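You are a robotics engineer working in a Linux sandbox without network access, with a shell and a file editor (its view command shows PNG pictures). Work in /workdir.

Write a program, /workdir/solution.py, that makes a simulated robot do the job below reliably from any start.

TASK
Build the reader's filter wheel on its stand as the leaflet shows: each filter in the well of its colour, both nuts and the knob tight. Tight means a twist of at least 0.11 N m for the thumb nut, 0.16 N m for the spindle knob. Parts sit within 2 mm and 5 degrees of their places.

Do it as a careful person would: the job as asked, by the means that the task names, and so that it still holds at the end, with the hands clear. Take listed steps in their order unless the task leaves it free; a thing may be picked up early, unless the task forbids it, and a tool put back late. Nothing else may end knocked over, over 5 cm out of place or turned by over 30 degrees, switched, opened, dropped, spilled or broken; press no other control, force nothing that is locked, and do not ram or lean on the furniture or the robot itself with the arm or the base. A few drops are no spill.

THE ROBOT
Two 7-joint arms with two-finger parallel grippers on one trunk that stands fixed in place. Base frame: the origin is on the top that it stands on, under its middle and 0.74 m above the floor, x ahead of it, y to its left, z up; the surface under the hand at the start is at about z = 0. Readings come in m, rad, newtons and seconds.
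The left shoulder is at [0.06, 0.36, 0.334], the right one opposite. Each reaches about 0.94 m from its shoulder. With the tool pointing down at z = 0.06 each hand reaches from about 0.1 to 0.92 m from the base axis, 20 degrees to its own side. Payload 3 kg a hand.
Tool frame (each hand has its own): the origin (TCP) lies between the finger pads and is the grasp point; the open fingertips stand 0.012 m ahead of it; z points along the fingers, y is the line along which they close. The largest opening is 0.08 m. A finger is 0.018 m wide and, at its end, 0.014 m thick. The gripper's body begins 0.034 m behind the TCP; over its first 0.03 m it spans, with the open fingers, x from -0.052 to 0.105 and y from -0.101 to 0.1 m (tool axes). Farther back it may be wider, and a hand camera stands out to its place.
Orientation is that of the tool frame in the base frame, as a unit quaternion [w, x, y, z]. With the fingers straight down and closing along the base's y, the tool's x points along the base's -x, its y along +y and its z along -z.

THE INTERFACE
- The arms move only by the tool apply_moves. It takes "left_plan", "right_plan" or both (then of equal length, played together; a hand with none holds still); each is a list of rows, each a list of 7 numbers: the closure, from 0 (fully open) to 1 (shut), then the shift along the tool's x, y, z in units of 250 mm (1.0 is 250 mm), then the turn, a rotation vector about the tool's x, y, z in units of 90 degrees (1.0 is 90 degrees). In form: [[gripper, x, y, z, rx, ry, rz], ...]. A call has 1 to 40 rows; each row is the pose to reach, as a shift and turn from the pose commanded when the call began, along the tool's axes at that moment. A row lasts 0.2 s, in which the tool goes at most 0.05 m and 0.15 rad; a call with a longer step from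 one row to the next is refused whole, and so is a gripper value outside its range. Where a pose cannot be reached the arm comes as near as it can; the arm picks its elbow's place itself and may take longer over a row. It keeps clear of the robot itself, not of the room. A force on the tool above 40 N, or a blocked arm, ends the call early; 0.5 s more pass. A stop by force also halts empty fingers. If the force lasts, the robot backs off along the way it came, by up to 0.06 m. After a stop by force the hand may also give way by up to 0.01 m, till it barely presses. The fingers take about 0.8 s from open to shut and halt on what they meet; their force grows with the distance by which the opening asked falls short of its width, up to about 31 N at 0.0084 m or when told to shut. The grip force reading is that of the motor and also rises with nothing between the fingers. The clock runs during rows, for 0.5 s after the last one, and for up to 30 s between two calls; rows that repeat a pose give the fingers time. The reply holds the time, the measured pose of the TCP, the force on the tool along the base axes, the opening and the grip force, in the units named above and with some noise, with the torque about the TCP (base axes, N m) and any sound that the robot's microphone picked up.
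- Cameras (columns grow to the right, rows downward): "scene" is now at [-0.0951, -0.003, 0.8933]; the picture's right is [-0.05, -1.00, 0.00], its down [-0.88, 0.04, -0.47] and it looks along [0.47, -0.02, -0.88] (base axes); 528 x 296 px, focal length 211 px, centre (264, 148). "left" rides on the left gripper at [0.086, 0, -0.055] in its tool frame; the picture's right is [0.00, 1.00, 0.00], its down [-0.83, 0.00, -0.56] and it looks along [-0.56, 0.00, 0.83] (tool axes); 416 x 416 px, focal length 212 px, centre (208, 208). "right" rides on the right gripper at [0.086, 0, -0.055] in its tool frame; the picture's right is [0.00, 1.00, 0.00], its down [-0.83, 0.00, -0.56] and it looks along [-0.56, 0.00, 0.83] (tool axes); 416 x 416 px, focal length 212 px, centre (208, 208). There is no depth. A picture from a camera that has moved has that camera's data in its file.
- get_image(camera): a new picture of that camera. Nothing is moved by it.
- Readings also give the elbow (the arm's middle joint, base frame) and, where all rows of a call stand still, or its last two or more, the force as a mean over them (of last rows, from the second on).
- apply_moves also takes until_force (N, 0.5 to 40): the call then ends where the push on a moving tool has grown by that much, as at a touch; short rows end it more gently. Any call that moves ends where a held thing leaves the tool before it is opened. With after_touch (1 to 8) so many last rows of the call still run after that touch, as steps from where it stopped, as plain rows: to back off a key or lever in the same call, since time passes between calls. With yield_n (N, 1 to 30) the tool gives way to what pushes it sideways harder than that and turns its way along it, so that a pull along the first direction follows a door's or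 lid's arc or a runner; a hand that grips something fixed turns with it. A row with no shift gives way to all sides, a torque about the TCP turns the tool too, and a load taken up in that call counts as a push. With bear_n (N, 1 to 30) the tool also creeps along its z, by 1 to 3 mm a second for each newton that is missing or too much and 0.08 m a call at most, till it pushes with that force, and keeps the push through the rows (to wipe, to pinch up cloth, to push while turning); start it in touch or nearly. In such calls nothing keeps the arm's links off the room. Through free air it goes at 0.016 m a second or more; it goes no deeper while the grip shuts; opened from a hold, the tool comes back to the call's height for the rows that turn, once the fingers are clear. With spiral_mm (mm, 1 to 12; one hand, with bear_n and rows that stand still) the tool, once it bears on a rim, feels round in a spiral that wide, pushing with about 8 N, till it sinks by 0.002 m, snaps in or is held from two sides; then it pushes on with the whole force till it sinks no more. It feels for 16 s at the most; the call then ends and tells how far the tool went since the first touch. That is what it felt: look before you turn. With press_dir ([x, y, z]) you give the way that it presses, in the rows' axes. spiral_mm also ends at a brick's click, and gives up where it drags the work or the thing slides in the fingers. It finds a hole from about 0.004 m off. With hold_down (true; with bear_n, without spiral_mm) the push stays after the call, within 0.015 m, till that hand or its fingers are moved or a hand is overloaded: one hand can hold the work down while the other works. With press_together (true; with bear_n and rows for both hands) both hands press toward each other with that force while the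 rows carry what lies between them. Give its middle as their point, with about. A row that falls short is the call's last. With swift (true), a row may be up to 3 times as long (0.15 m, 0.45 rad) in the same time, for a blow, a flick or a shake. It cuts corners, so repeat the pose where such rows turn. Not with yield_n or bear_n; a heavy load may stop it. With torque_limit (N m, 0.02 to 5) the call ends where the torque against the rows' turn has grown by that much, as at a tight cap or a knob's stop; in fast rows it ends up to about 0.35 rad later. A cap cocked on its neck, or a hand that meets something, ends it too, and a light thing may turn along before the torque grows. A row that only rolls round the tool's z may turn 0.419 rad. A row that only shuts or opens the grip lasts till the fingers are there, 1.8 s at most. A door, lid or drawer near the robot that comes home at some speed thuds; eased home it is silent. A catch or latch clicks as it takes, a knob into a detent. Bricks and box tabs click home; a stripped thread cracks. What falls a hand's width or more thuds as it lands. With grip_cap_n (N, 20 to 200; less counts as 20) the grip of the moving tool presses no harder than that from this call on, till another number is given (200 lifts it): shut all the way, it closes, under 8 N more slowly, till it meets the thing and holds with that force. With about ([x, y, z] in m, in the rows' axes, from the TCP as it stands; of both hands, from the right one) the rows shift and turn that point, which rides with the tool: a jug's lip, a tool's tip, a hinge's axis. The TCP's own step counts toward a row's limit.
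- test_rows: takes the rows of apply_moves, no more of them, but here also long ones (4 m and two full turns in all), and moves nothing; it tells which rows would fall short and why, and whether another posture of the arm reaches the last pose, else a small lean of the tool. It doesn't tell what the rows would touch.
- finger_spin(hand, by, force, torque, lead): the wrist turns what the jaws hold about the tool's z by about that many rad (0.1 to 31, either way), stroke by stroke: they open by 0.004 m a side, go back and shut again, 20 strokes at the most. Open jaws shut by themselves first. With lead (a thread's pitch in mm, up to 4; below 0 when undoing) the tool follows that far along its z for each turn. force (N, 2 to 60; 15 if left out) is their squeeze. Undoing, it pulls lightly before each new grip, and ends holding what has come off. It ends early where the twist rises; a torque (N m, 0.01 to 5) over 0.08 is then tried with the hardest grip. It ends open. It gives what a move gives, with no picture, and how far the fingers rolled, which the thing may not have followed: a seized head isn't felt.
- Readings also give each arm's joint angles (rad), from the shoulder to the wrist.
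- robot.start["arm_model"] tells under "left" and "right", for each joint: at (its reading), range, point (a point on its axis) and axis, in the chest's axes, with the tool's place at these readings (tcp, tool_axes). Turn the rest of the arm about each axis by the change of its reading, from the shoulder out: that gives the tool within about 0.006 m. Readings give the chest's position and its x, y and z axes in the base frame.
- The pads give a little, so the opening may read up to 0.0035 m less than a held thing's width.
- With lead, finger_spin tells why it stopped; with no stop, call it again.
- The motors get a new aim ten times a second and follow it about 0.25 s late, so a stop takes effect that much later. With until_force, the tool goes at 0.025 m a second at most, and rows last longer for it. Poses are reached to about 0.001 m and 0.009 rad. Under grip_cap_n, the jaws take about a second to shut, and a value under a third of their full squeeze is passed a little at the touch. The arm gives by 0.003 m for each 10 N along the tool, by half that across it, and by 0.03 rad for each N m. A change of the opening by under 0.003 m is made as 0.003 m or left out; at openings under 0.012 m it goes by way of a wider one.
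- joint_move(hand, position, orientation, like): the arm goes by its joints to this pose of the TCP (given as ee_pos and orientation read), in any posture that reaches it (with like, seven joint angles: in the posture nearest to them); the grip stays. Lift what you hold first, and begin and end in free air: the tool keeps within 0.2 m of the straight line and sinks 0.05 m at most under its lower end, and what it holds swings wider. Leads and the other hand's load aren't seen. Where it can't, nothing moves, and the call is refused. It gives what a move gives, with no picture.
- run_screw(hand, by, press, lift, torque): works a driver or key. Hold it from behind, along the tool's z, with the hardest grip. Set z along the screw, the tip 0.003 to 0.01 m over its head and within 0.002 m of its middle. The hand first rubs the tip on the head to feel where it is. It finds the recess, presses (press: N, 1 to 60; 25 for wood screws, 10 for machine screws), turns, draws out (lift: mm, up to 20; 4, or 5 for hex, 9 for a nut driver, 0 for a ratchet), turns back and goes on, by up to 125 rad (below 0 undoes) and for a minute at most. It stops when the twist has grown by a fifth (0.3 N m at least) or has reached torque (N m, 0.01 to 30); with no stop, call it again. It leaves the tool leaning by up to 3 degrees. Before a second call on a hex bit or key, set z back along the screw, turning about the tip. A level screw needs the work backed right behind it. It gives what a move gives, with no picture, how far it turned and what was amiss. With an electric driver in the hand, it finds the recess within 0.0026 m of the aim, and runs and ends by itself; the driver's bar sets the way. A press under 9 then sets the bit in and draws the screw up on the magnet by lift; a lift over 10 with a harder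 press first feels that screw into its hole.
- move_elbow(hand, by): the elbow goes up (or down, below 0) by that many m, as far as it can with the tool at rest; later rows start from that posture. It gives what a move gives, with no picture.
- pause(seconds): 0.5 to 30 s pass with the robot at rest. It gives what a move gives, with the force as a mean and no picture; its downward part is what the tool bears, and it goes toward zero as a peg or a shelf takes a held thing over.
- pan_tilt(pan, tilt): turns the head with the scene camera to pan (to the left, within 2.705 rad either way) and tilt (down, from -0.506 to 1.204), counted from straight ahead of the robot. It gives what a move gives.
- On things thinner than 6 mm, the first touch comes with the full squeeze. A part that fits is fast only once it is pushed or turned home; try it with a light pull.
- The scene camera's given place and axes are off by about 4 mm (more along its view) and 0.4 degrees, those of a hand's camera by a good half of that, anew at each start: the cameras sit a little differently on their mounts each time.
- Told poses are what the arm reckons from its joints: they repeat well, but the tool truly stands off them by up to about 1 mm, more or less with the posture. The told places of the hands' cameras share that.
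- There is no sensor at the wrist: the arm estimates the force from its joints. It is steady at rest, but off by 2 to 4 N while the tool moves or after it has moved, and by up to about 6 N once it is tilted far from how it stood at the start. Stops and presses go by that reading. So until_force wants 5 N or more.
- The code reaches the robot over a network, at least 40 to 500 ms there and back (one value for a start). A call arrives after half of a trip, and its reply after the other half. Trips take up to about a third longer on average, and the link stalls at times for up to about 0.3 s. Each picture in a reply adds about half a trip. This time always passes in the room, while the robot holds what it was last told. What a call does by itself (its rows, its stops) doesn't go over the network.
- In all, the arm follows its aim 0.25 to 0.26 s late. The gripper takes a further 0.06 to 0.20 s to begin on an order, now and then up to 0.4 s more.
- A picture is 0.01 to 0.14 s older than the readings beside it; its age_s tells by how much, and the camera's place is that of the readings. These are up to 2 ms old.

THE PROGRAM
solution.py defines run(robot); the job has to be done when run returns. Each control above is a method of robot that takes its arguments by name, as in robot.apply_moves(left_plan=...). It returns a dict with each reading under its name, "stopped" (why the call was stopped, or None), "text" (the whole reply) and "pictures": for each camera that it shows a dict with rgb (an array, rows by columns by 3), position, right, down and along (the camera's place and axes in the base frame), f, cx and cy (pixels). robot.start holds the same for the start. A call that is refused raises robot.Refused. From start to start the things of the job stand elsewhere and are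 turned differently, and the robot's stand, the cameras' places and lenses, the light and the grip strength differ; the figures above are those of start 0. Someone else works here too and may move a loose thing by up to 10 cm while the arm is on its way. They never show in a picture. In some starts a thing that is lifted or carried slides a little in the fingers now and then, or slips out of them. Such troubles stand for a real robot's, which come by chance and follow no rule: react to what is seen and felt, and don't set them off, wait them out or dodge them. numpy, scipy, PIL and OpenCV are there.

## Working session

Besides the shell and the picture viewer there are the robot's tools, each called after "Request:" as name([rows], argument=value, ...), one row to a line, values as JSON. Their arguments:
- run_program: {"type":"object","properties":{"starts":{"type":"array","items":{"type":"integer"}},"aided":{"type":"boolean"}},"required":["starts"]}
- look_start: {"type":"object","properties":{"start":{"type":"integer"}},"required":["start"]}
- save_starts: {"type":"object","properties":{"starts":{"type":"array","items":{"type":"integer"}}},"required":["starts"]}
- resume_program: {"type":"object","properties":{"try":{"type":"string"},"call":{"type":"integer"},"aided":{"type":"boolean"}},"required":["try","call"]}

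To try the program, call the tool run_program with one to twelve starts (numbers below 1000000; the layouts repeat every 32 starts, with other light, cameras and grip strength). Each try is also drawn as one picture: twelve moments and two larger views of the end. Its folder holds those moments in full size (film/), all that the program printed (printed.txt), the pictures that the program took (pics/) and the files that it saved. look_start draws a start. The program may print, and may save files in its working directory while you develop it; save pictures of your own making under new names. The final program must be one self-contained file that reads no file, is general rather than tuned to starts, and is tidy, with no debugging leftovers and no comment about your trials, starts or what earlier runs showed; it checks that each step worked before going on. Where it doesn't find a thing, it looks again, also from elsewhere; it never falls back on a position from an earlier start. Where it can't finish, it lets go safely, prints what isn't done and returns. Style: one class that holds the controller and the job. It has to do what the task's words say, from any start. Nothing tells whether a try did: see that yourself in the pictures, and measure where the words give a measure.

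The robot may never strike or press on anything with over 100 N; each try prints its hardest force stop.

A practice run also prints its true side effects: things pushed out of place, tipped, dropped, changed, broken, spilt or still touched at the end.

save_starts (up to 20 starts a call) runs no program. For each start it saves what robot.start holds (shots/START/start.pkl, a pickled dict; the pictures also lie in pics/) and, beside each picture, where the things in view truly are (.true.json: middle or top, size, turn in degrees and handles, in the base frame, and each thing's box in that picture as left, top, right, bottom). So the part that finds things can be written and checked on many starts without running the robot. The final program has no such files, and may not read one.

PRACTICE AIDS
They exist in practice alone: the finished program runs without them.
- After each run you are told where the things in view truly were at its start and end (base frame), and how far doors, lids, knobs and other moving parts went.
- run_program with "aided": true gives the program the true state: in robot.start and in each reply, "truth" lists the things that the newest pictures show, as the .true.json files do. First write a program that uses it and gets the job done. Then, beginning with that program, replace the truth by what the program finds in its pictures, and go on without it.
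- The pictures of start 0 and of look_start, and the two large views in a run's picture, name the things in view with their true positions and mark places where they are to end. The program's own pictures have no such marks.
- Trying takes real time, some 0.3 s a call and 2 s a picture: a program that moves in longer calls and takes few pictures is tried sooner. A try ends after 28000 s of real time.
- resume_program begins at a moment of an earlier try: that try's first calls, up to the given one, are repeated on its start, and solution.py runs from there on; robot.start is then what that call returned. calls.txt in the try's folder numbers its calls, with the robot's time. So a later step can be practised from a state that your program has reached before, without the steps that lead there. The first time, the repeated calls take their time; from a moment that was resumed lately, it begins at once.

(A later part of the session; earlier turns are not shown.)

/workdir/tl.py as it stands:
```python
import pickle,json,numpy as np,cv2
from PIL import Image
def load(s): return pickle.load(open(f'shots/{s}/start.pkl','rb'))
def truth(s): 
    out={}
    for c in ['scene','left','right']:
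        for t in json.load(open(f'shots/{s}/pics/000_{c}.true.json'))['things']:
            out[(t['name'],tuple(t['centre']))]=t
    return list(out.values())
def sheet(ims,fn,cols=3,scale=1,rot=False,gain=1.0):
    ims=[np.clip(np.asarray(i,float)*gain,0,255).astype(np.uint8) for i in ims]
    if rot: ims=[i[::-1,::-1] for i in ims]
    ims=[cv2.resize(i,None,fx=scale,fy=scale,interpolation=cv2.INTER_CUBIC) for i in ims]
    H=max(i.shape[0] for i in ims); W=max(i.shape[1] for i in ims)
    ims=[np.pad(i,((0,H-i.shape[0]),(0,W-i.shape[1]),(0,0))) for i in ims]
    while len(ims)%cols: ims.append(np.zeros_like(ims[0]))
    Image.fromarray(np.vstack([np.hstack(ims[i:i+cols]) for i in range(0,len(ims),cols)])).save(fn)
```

View /workdir/v/a.png

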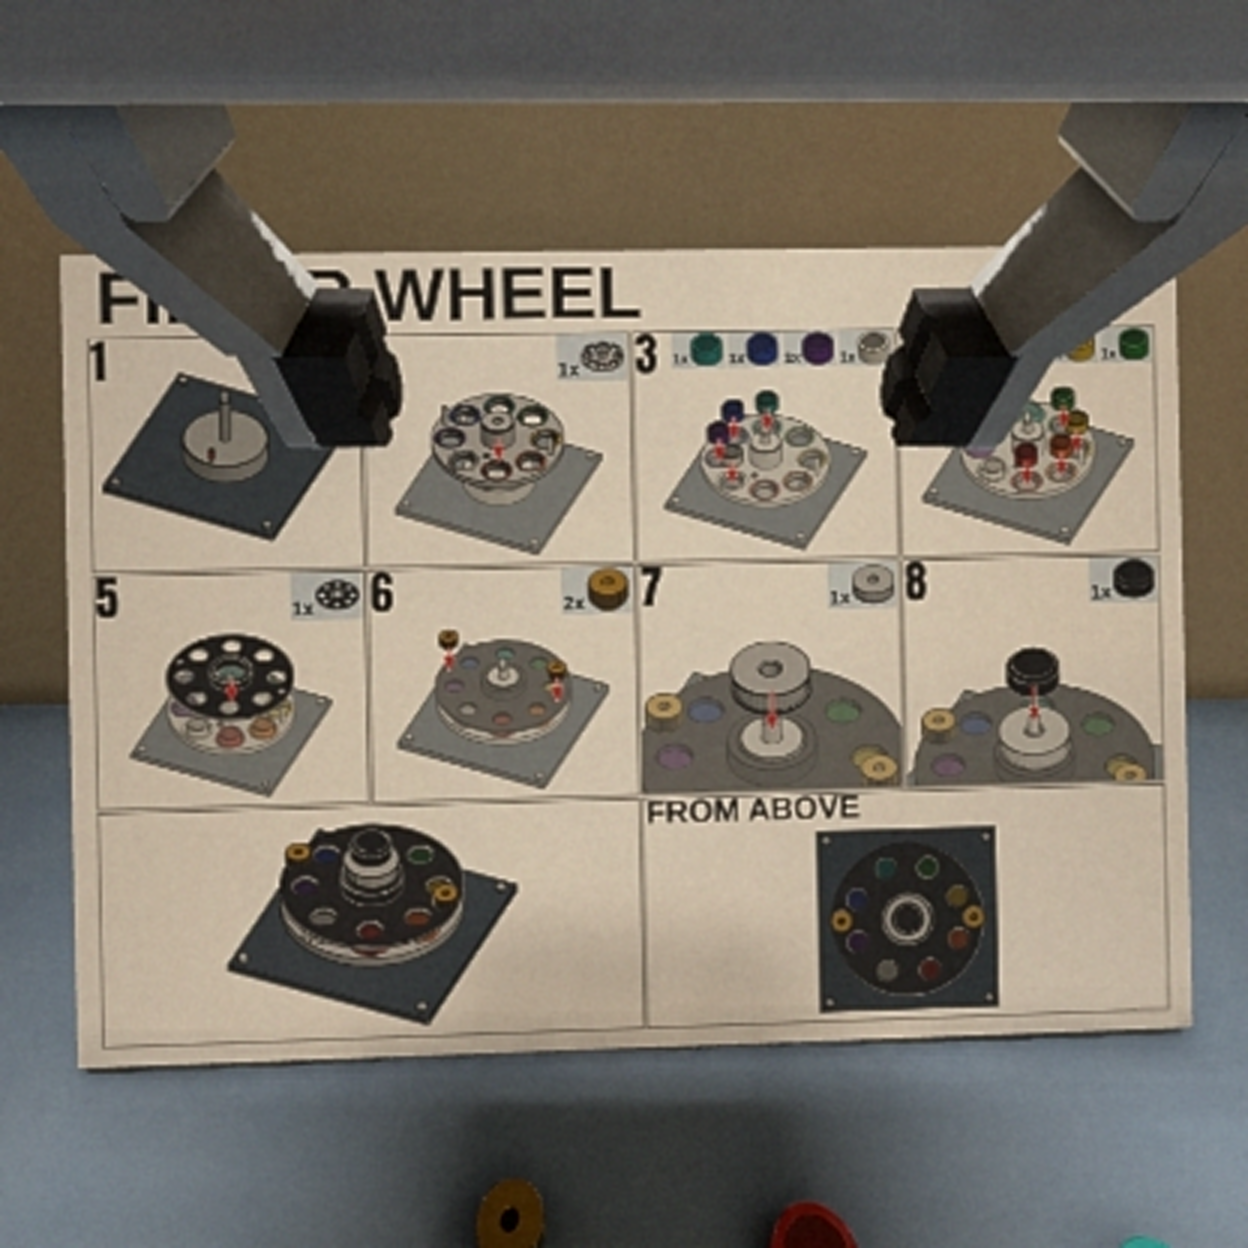

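View /workdir/v/b.png

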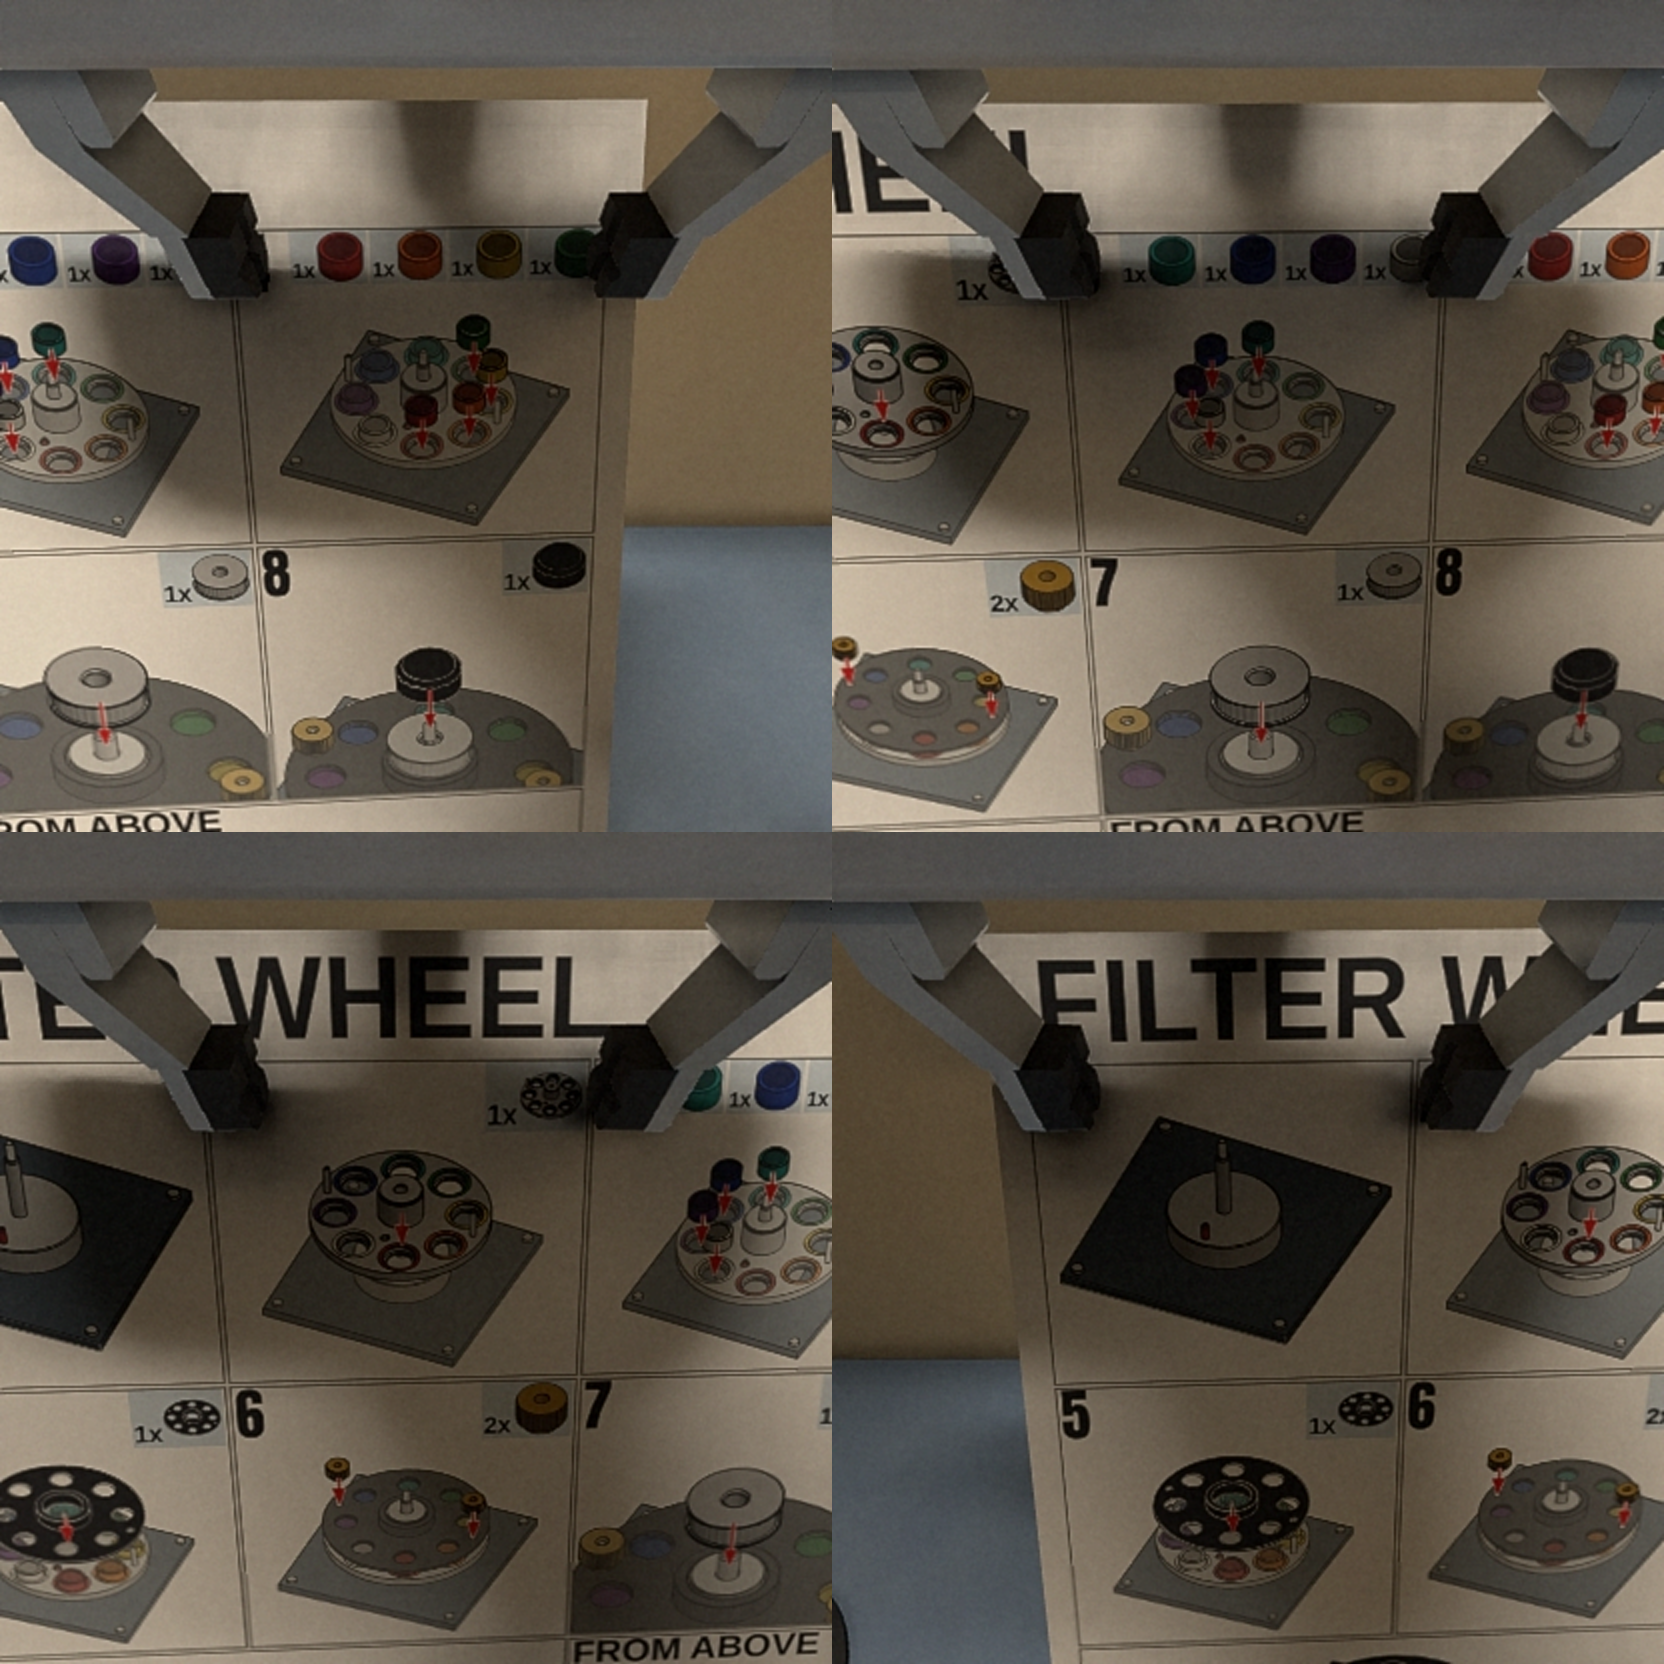

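View /workdir/v/c.png

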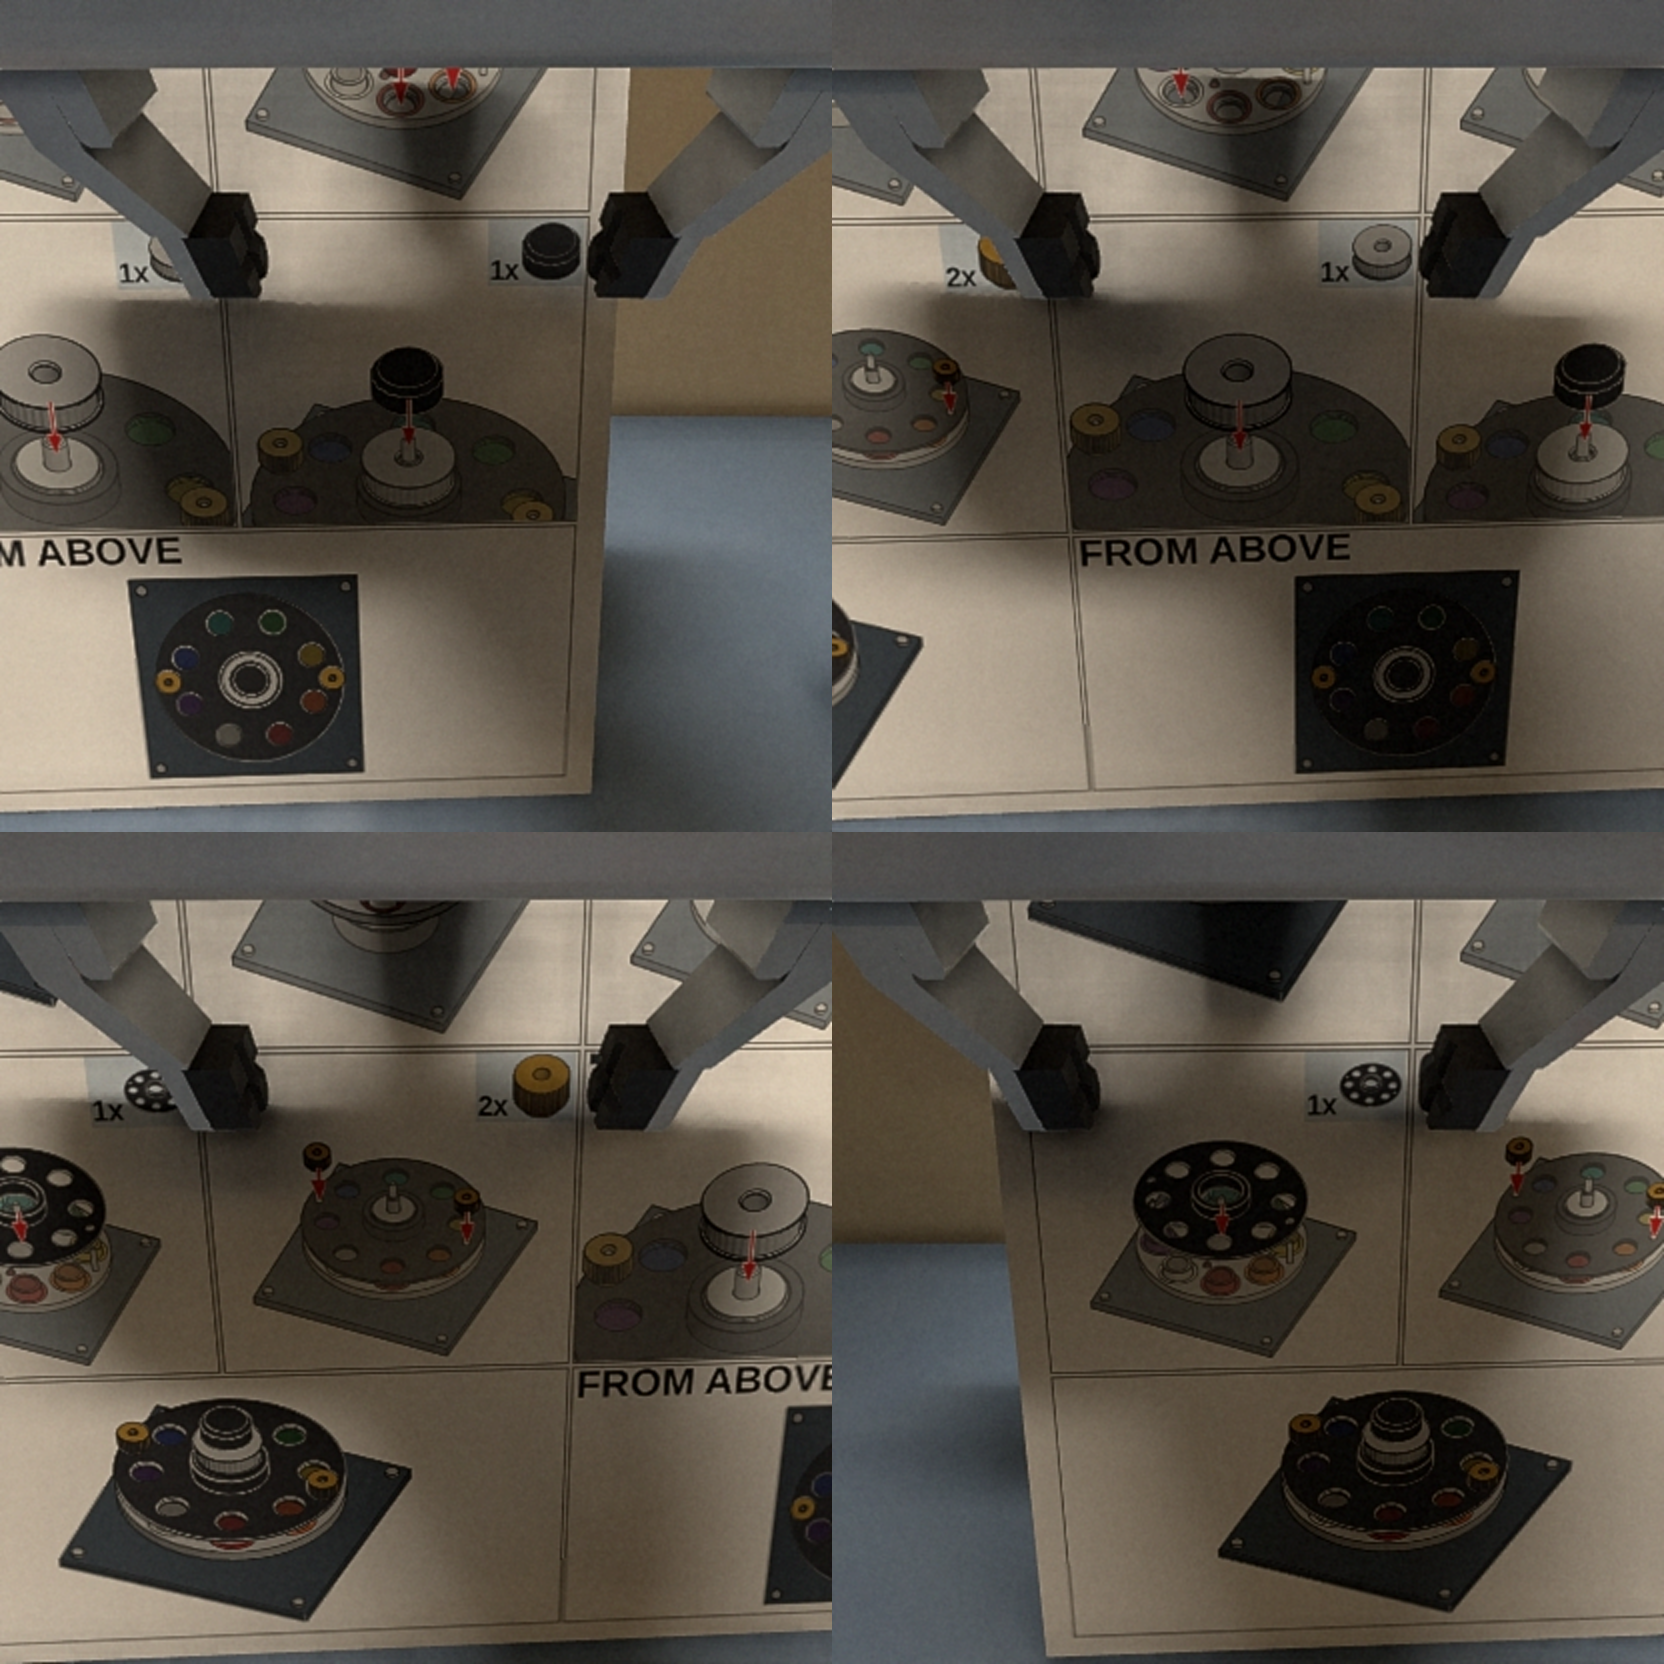

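```bash
cd /workdir; python3 -c "
from tl import *
P=pickle.load(open('runs/003_start0/pics.pkl','rb'))
sheet([p['rgb'] for p in P[12:16]],'v/b.png',2,2,True,1.6)
sheet([p['rgb'] for p in P[16:20]],'v/c.png',2,2,True,1.6)
sheet([P[i]['rgb'] for i in (20,21,23,24)],'v/d.png',2,2,True,1.6)
"
```

```text
(no output)
```

View /workdir/v/b.png

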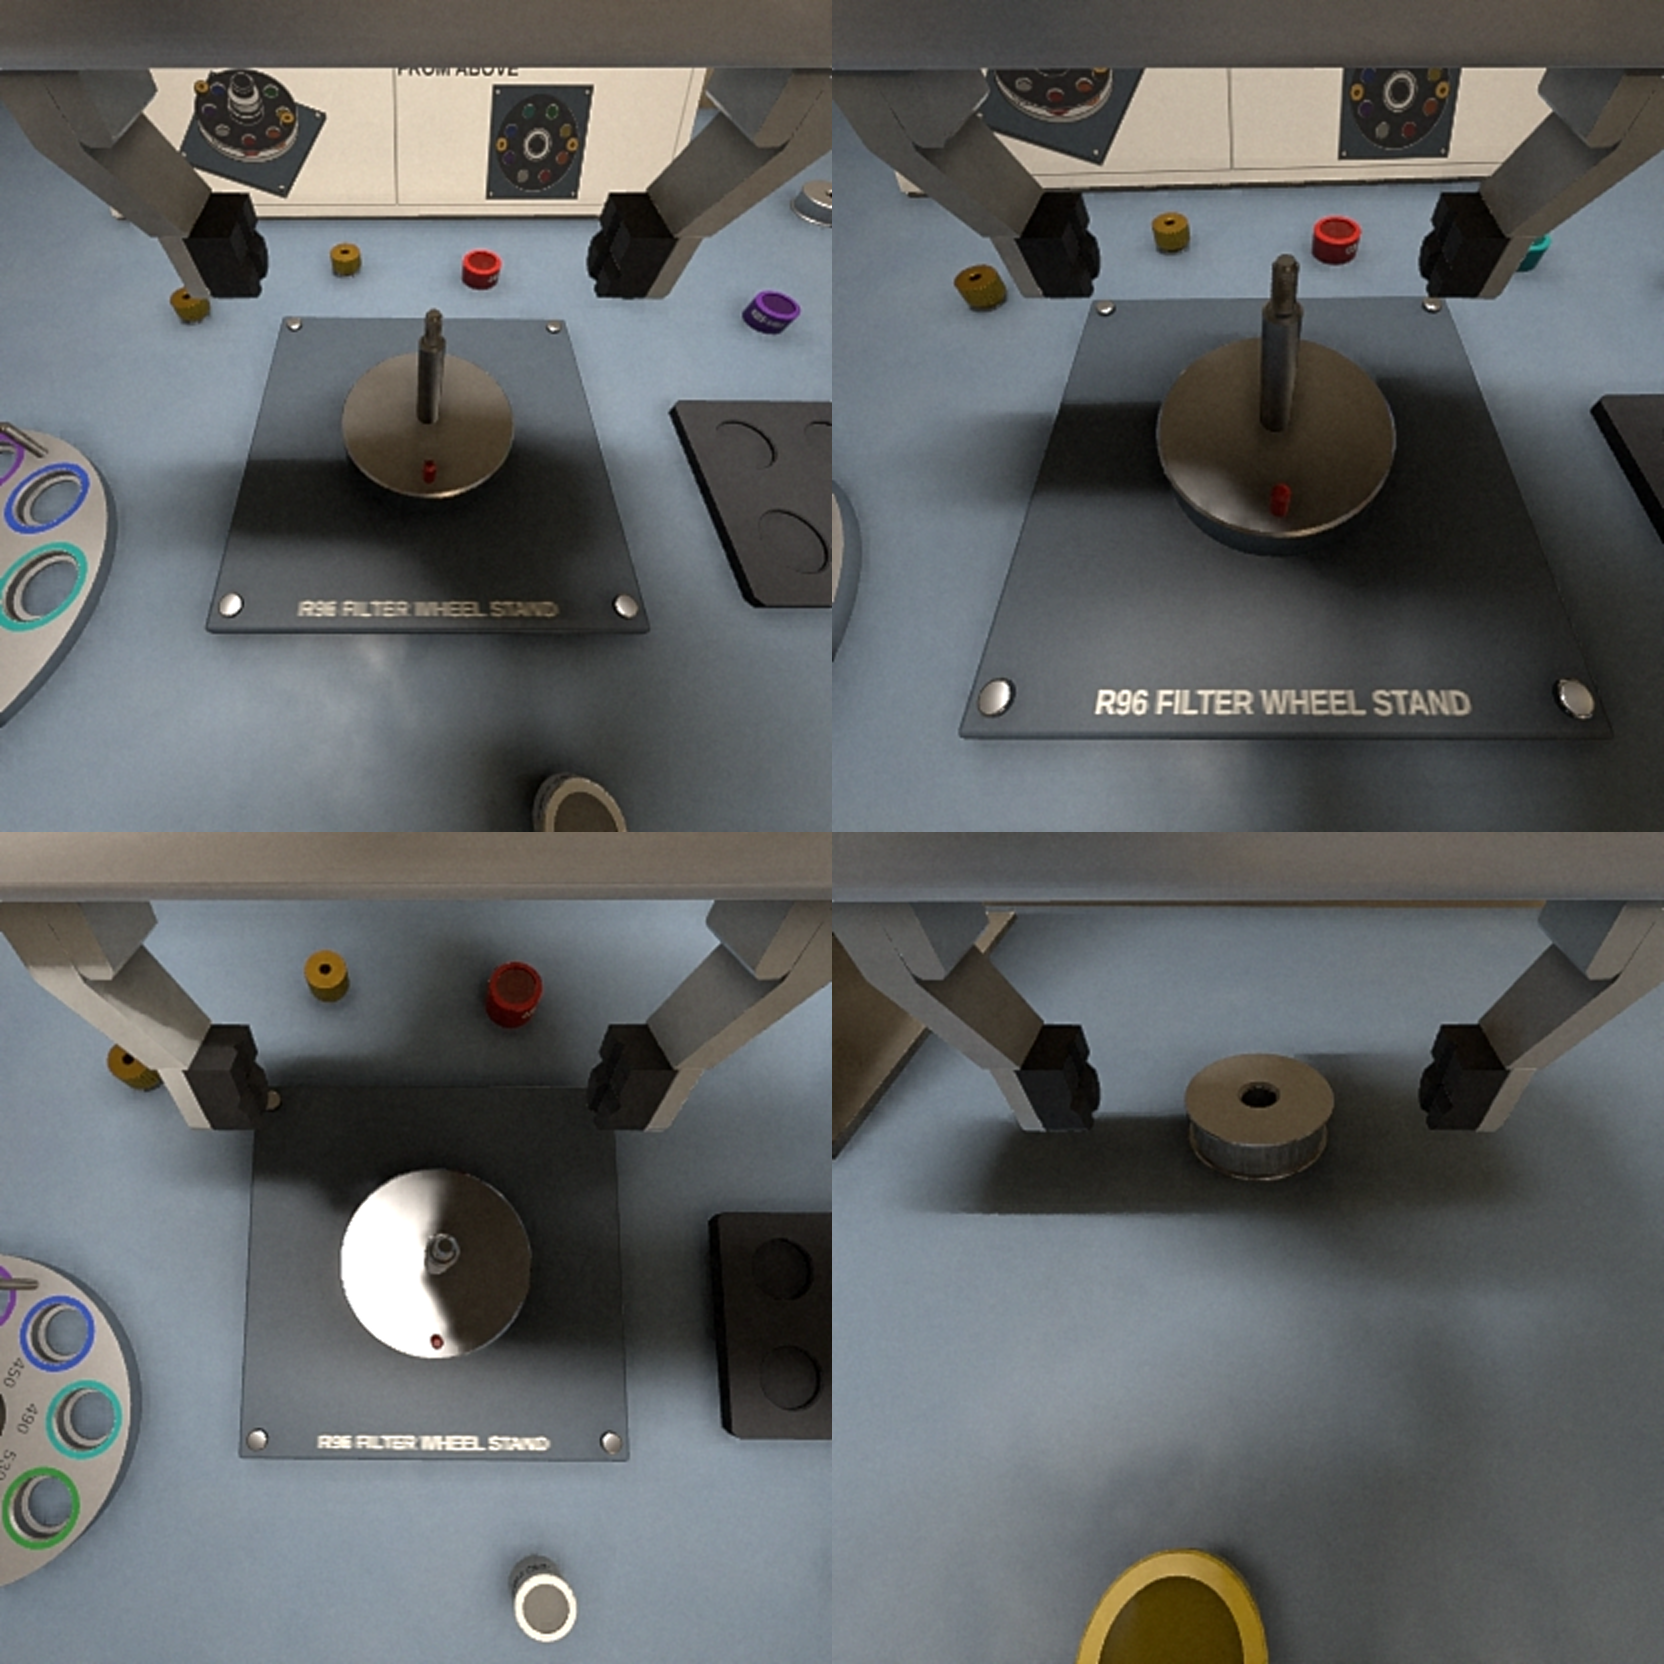

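View /workdir/v/c.png

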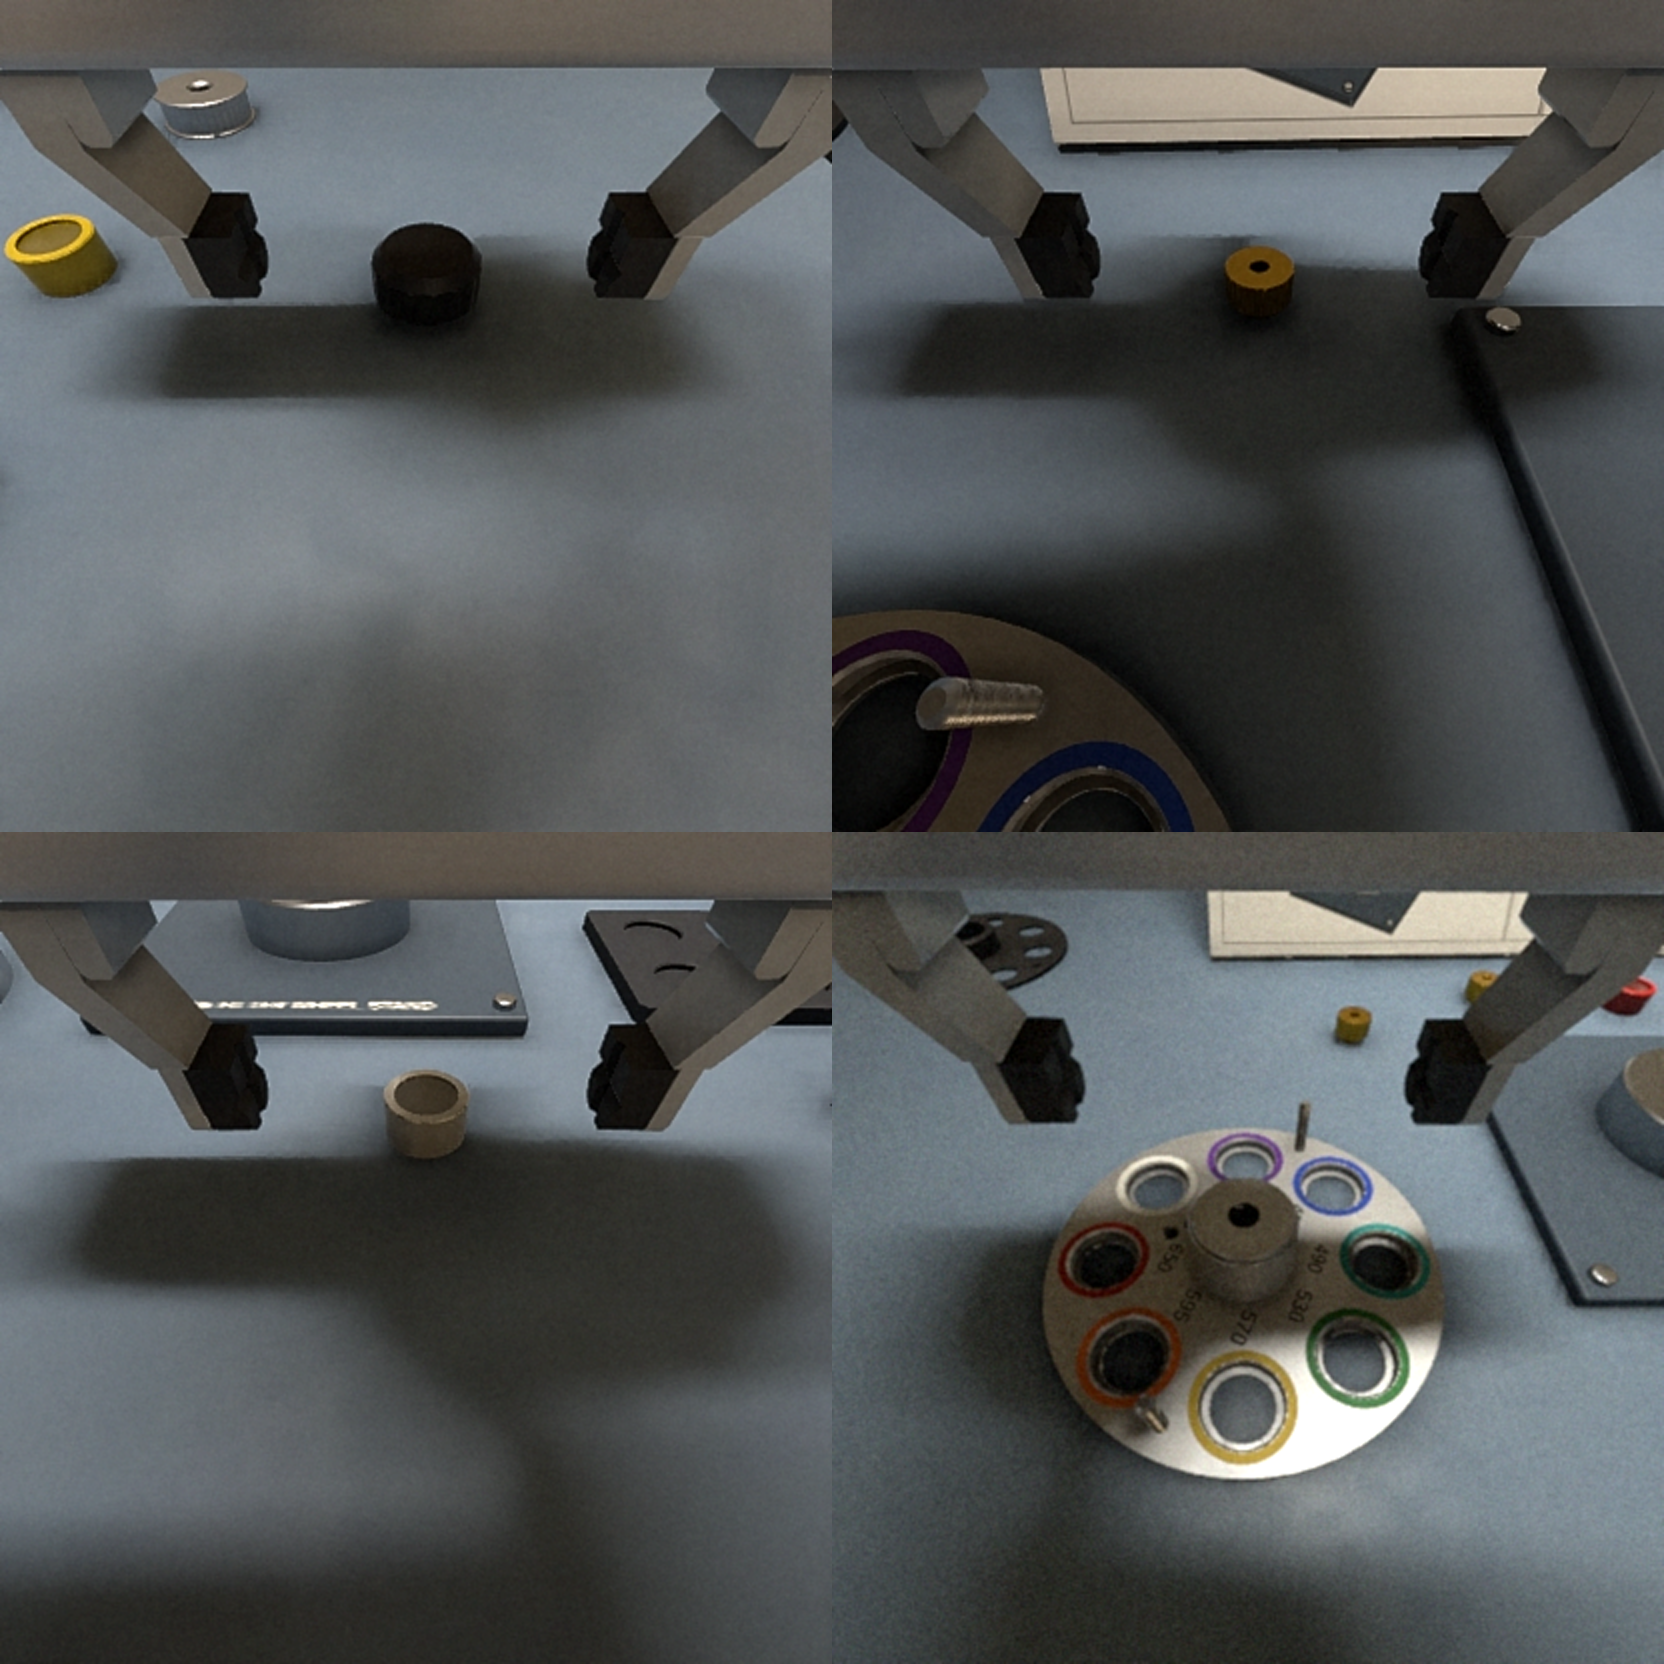

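View /workdir/v/d.png

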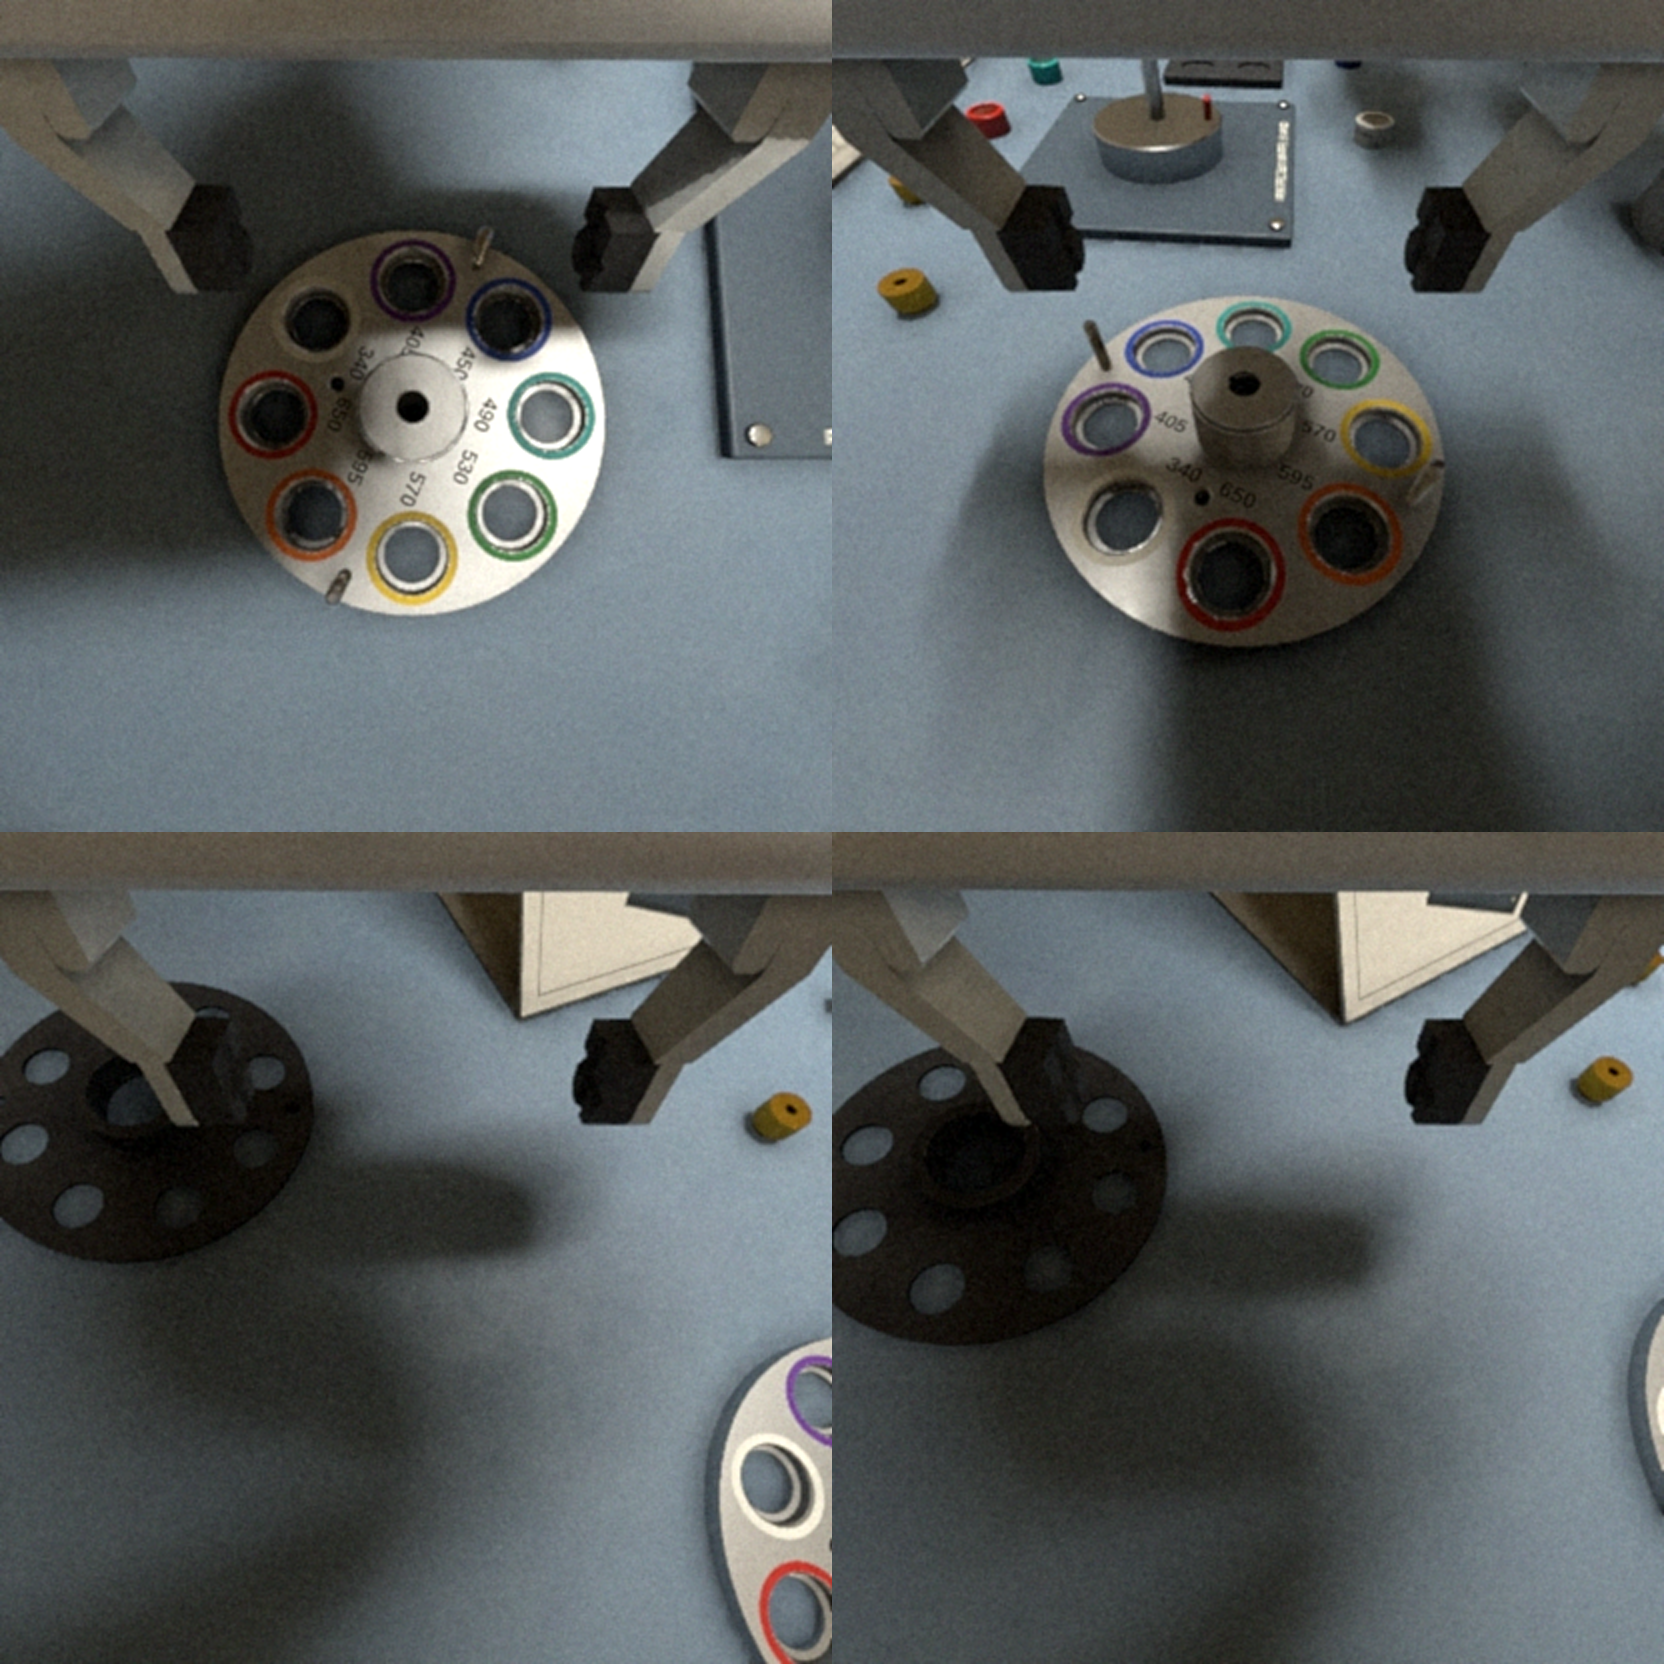

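```bash
cd /workdir; cat > dev/kin.py <<'E'
import numpy as np
from scipy.spatial.transform import Rotation as Rot
def rot(axis,a):
    x,y,z=axis; K=np.array([[0,-z,y],[z,0,-x],[-y,x,0]])
    return np.eye(3)+np.sin(a)*K+(1-np.cos(a))*K@K
class Arm:
    def __init__(s,start,h):
        m=start['arm_model'][h]; s.at=np.array(m['at']); s.lim=np.array(m['range'])
        c=np.array(start['chest position']); A=np.array(start['chest axes']).T
        s.pt=np.array(m['point'])@A.T+c; ax=np.array(m['axis'])@A.T; s.ax=ax/np.linalg.norm(ax,axis=1)[:,None]
        s.tcp=A@np.array(m['tcp'])+c; s.Rt=Rot.from_matrix(A@np.array(m['tool_axes']).T).as_matrix()
    def fk(s,q):
        R=np.eye(3); t=np.zeros(3); P=[];Ax=[]
        for i in range(7):
            P.append(R@s.pt[i]+t); Ax.append(R@s.ax[i])
            Ri=rot(s.ax[i],q[i]-s.at[i]); t=t+R@(s.pt[i]-Ri@s.pt[i]); R=R@Ri
        return R@s.tcp+t,R@s.Rt,np.array(P),np.array(Ax)
E
python3 -c "
import sys; sys.path.insert(0,'dev')
from tl import *; from kin import *
np.set_printoptions(precision=4,suppress=True,linewidth=150)
d=load(0)
for h in ['left','right']:
    a=Arm(d,h)
    p,R,P,A=a.fk(np.zeros(7)); print(h,p);print(R);print(np.hstack([P,A]))
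    for s in range(1,5):
        e=load(s); print(a.fk(np.array(e[h+'_joint angles']))[0]-e[h+'_ee_pos'])
a=Arm(d,'right'); print(a.fk(np.array([-0.017, -1.717, 1.412, 3.032, 1.428, 1.738, 0.091]))[0])
"
```

```text
left [-0.028   0.3598  1.2413]
[[ 1.     -0.0003 -0.    ]
 [ 0.0003  1.     -0.0001]
 [ 0.      0.0001  1.    ]]
[[ 0.0601  0.3598  0.3342  0.      0.     -1.    ]
 [ 0.0601  0.3598  0.3342 -0.0004  1.      0.    ]
 [ 0.0601  0.3598  0.6502  0.0001 -0.     -1.    ]
 [ 0.1425  0.3598  0.6502 -0.0004  1.      0.    ]
 [ 0.06    0.3598  1.0343  0.0002  0.0001 -1.    ]
 [ 0.06    0.3598  1.0343 -0.0004  1.      0.0001]
 [-0.028   0.3597  1.1413  0.      0.0001 -1.    ]]
[-0.0002  0.0001 -0.0008]
[-0.     -0.0004  0.0003]
[0.     0.0001 0.    ]
[-0.0003 -0.0004  0.0002]
right [-0.0275 -0.3602  1.2412]
[[ 1.     -0.0005  0.0001]
 [ 0.0005  1.     -0.    ]
 [-0.0001  0.      1.    ]]
[[ 0.0603 -0.3602  0.3342  0.      0.      1.    ]
 [ 0.0603 -0.3602  0.3342 -0.0004  1.      0.    ]
 [ 0.0604 -0.3601  0.6502 -0.0001 -0.      1.    ]
 [ 0.1429 -0.3601  0.6502 -0.0004  1.     -0.    ]
 [ 0.0604 -0.3602  1.0342  0.      0.      1.    ]
 [ 0.0604 -0.3602  1.0342 -0.0005  1.     -0.    ]
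 [-0.0276 -0.3602  1.1412  0.0001 -0.      1.    ]]
[-0.     -0.0004 -0.0005]
[0.     0.0001 0.0002]
[ 0.0002 -0.0006  0.0003]
[0.0002 0.0003 0.0005]
[ 0.2017 -0.1493  0.1675]
```

```bash
cd /workdir; cat >> tl.py <<'E'
def ray(p,u,v,z=0):
    d=p['along']+p['right']*(u-p['cx'])/p['f']+p['down']*(v-p['cy'])/p['f']
    return p['position']+d*(z-p['position'][2])/d[2]
def proj(p,X):
    d=np.asarray(X)-p['position']; w=d@p['along']
    return np.stack([p['cx']+p['f']*(d@p['right'])/w,p['cy']+p['f']*(d@p['down'])/w],-1)
def rect(p,x0,x1,y0,y1,z=0,res=0.002,img=None):
    xs=np.arange(x1,x0,-res); ys=np.arange(y1,y0,-res)
    X=np.stack([*np.meshgrid(xs,ys,indexing='ij'),np.full((len(xs),len(ys)),z)],-1)
    uv=(proj(p,X)-0.5).astype(np.float32)
    return cv2.remap(p['rgb'] if img is None else img,uv[...,0],uv[...,1],cv2.INTER_CUBIC)
E
python3 -c "
from tl import *
ims=[]
for s in range(16):
    d=load(s); p=d['pictures']['scene']
    im=np.clip(rect(p,-0.15,0.85,-0.75,0.85,res=0.003)*1.5,0,255).astype(np.uint8)
    for y in np.arange(-0.7,0.85,0.1): cv2.line(im,(int((0.85-y)/.003),0),(int((0.85-y)/.003),6 if abs(y)>0.01 else 15),(255,255,0))
    for x in np.arange(-0.1,0.85,0.1): cv2.line(im,(0,int((0.85-x)/.003)),(6 if abs(x)>0.01 else 15,int((0.85-x)/.003)),(255,255,0))
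    for sy,r in ((-0.36,0.27),(0.36,0.79)): cv2.circle(im,(int((0.85-sy)/.003),int((0.85-0.06)/.003)),int(r/.003),(0,255,0))
    cv2.putText(im,str(s),(20,30),0,0.8,(255,255,255),2)
    ims.append(im)
sheet(ims[:15],'v/a.png',3)
"
```

```text
(no output)
```

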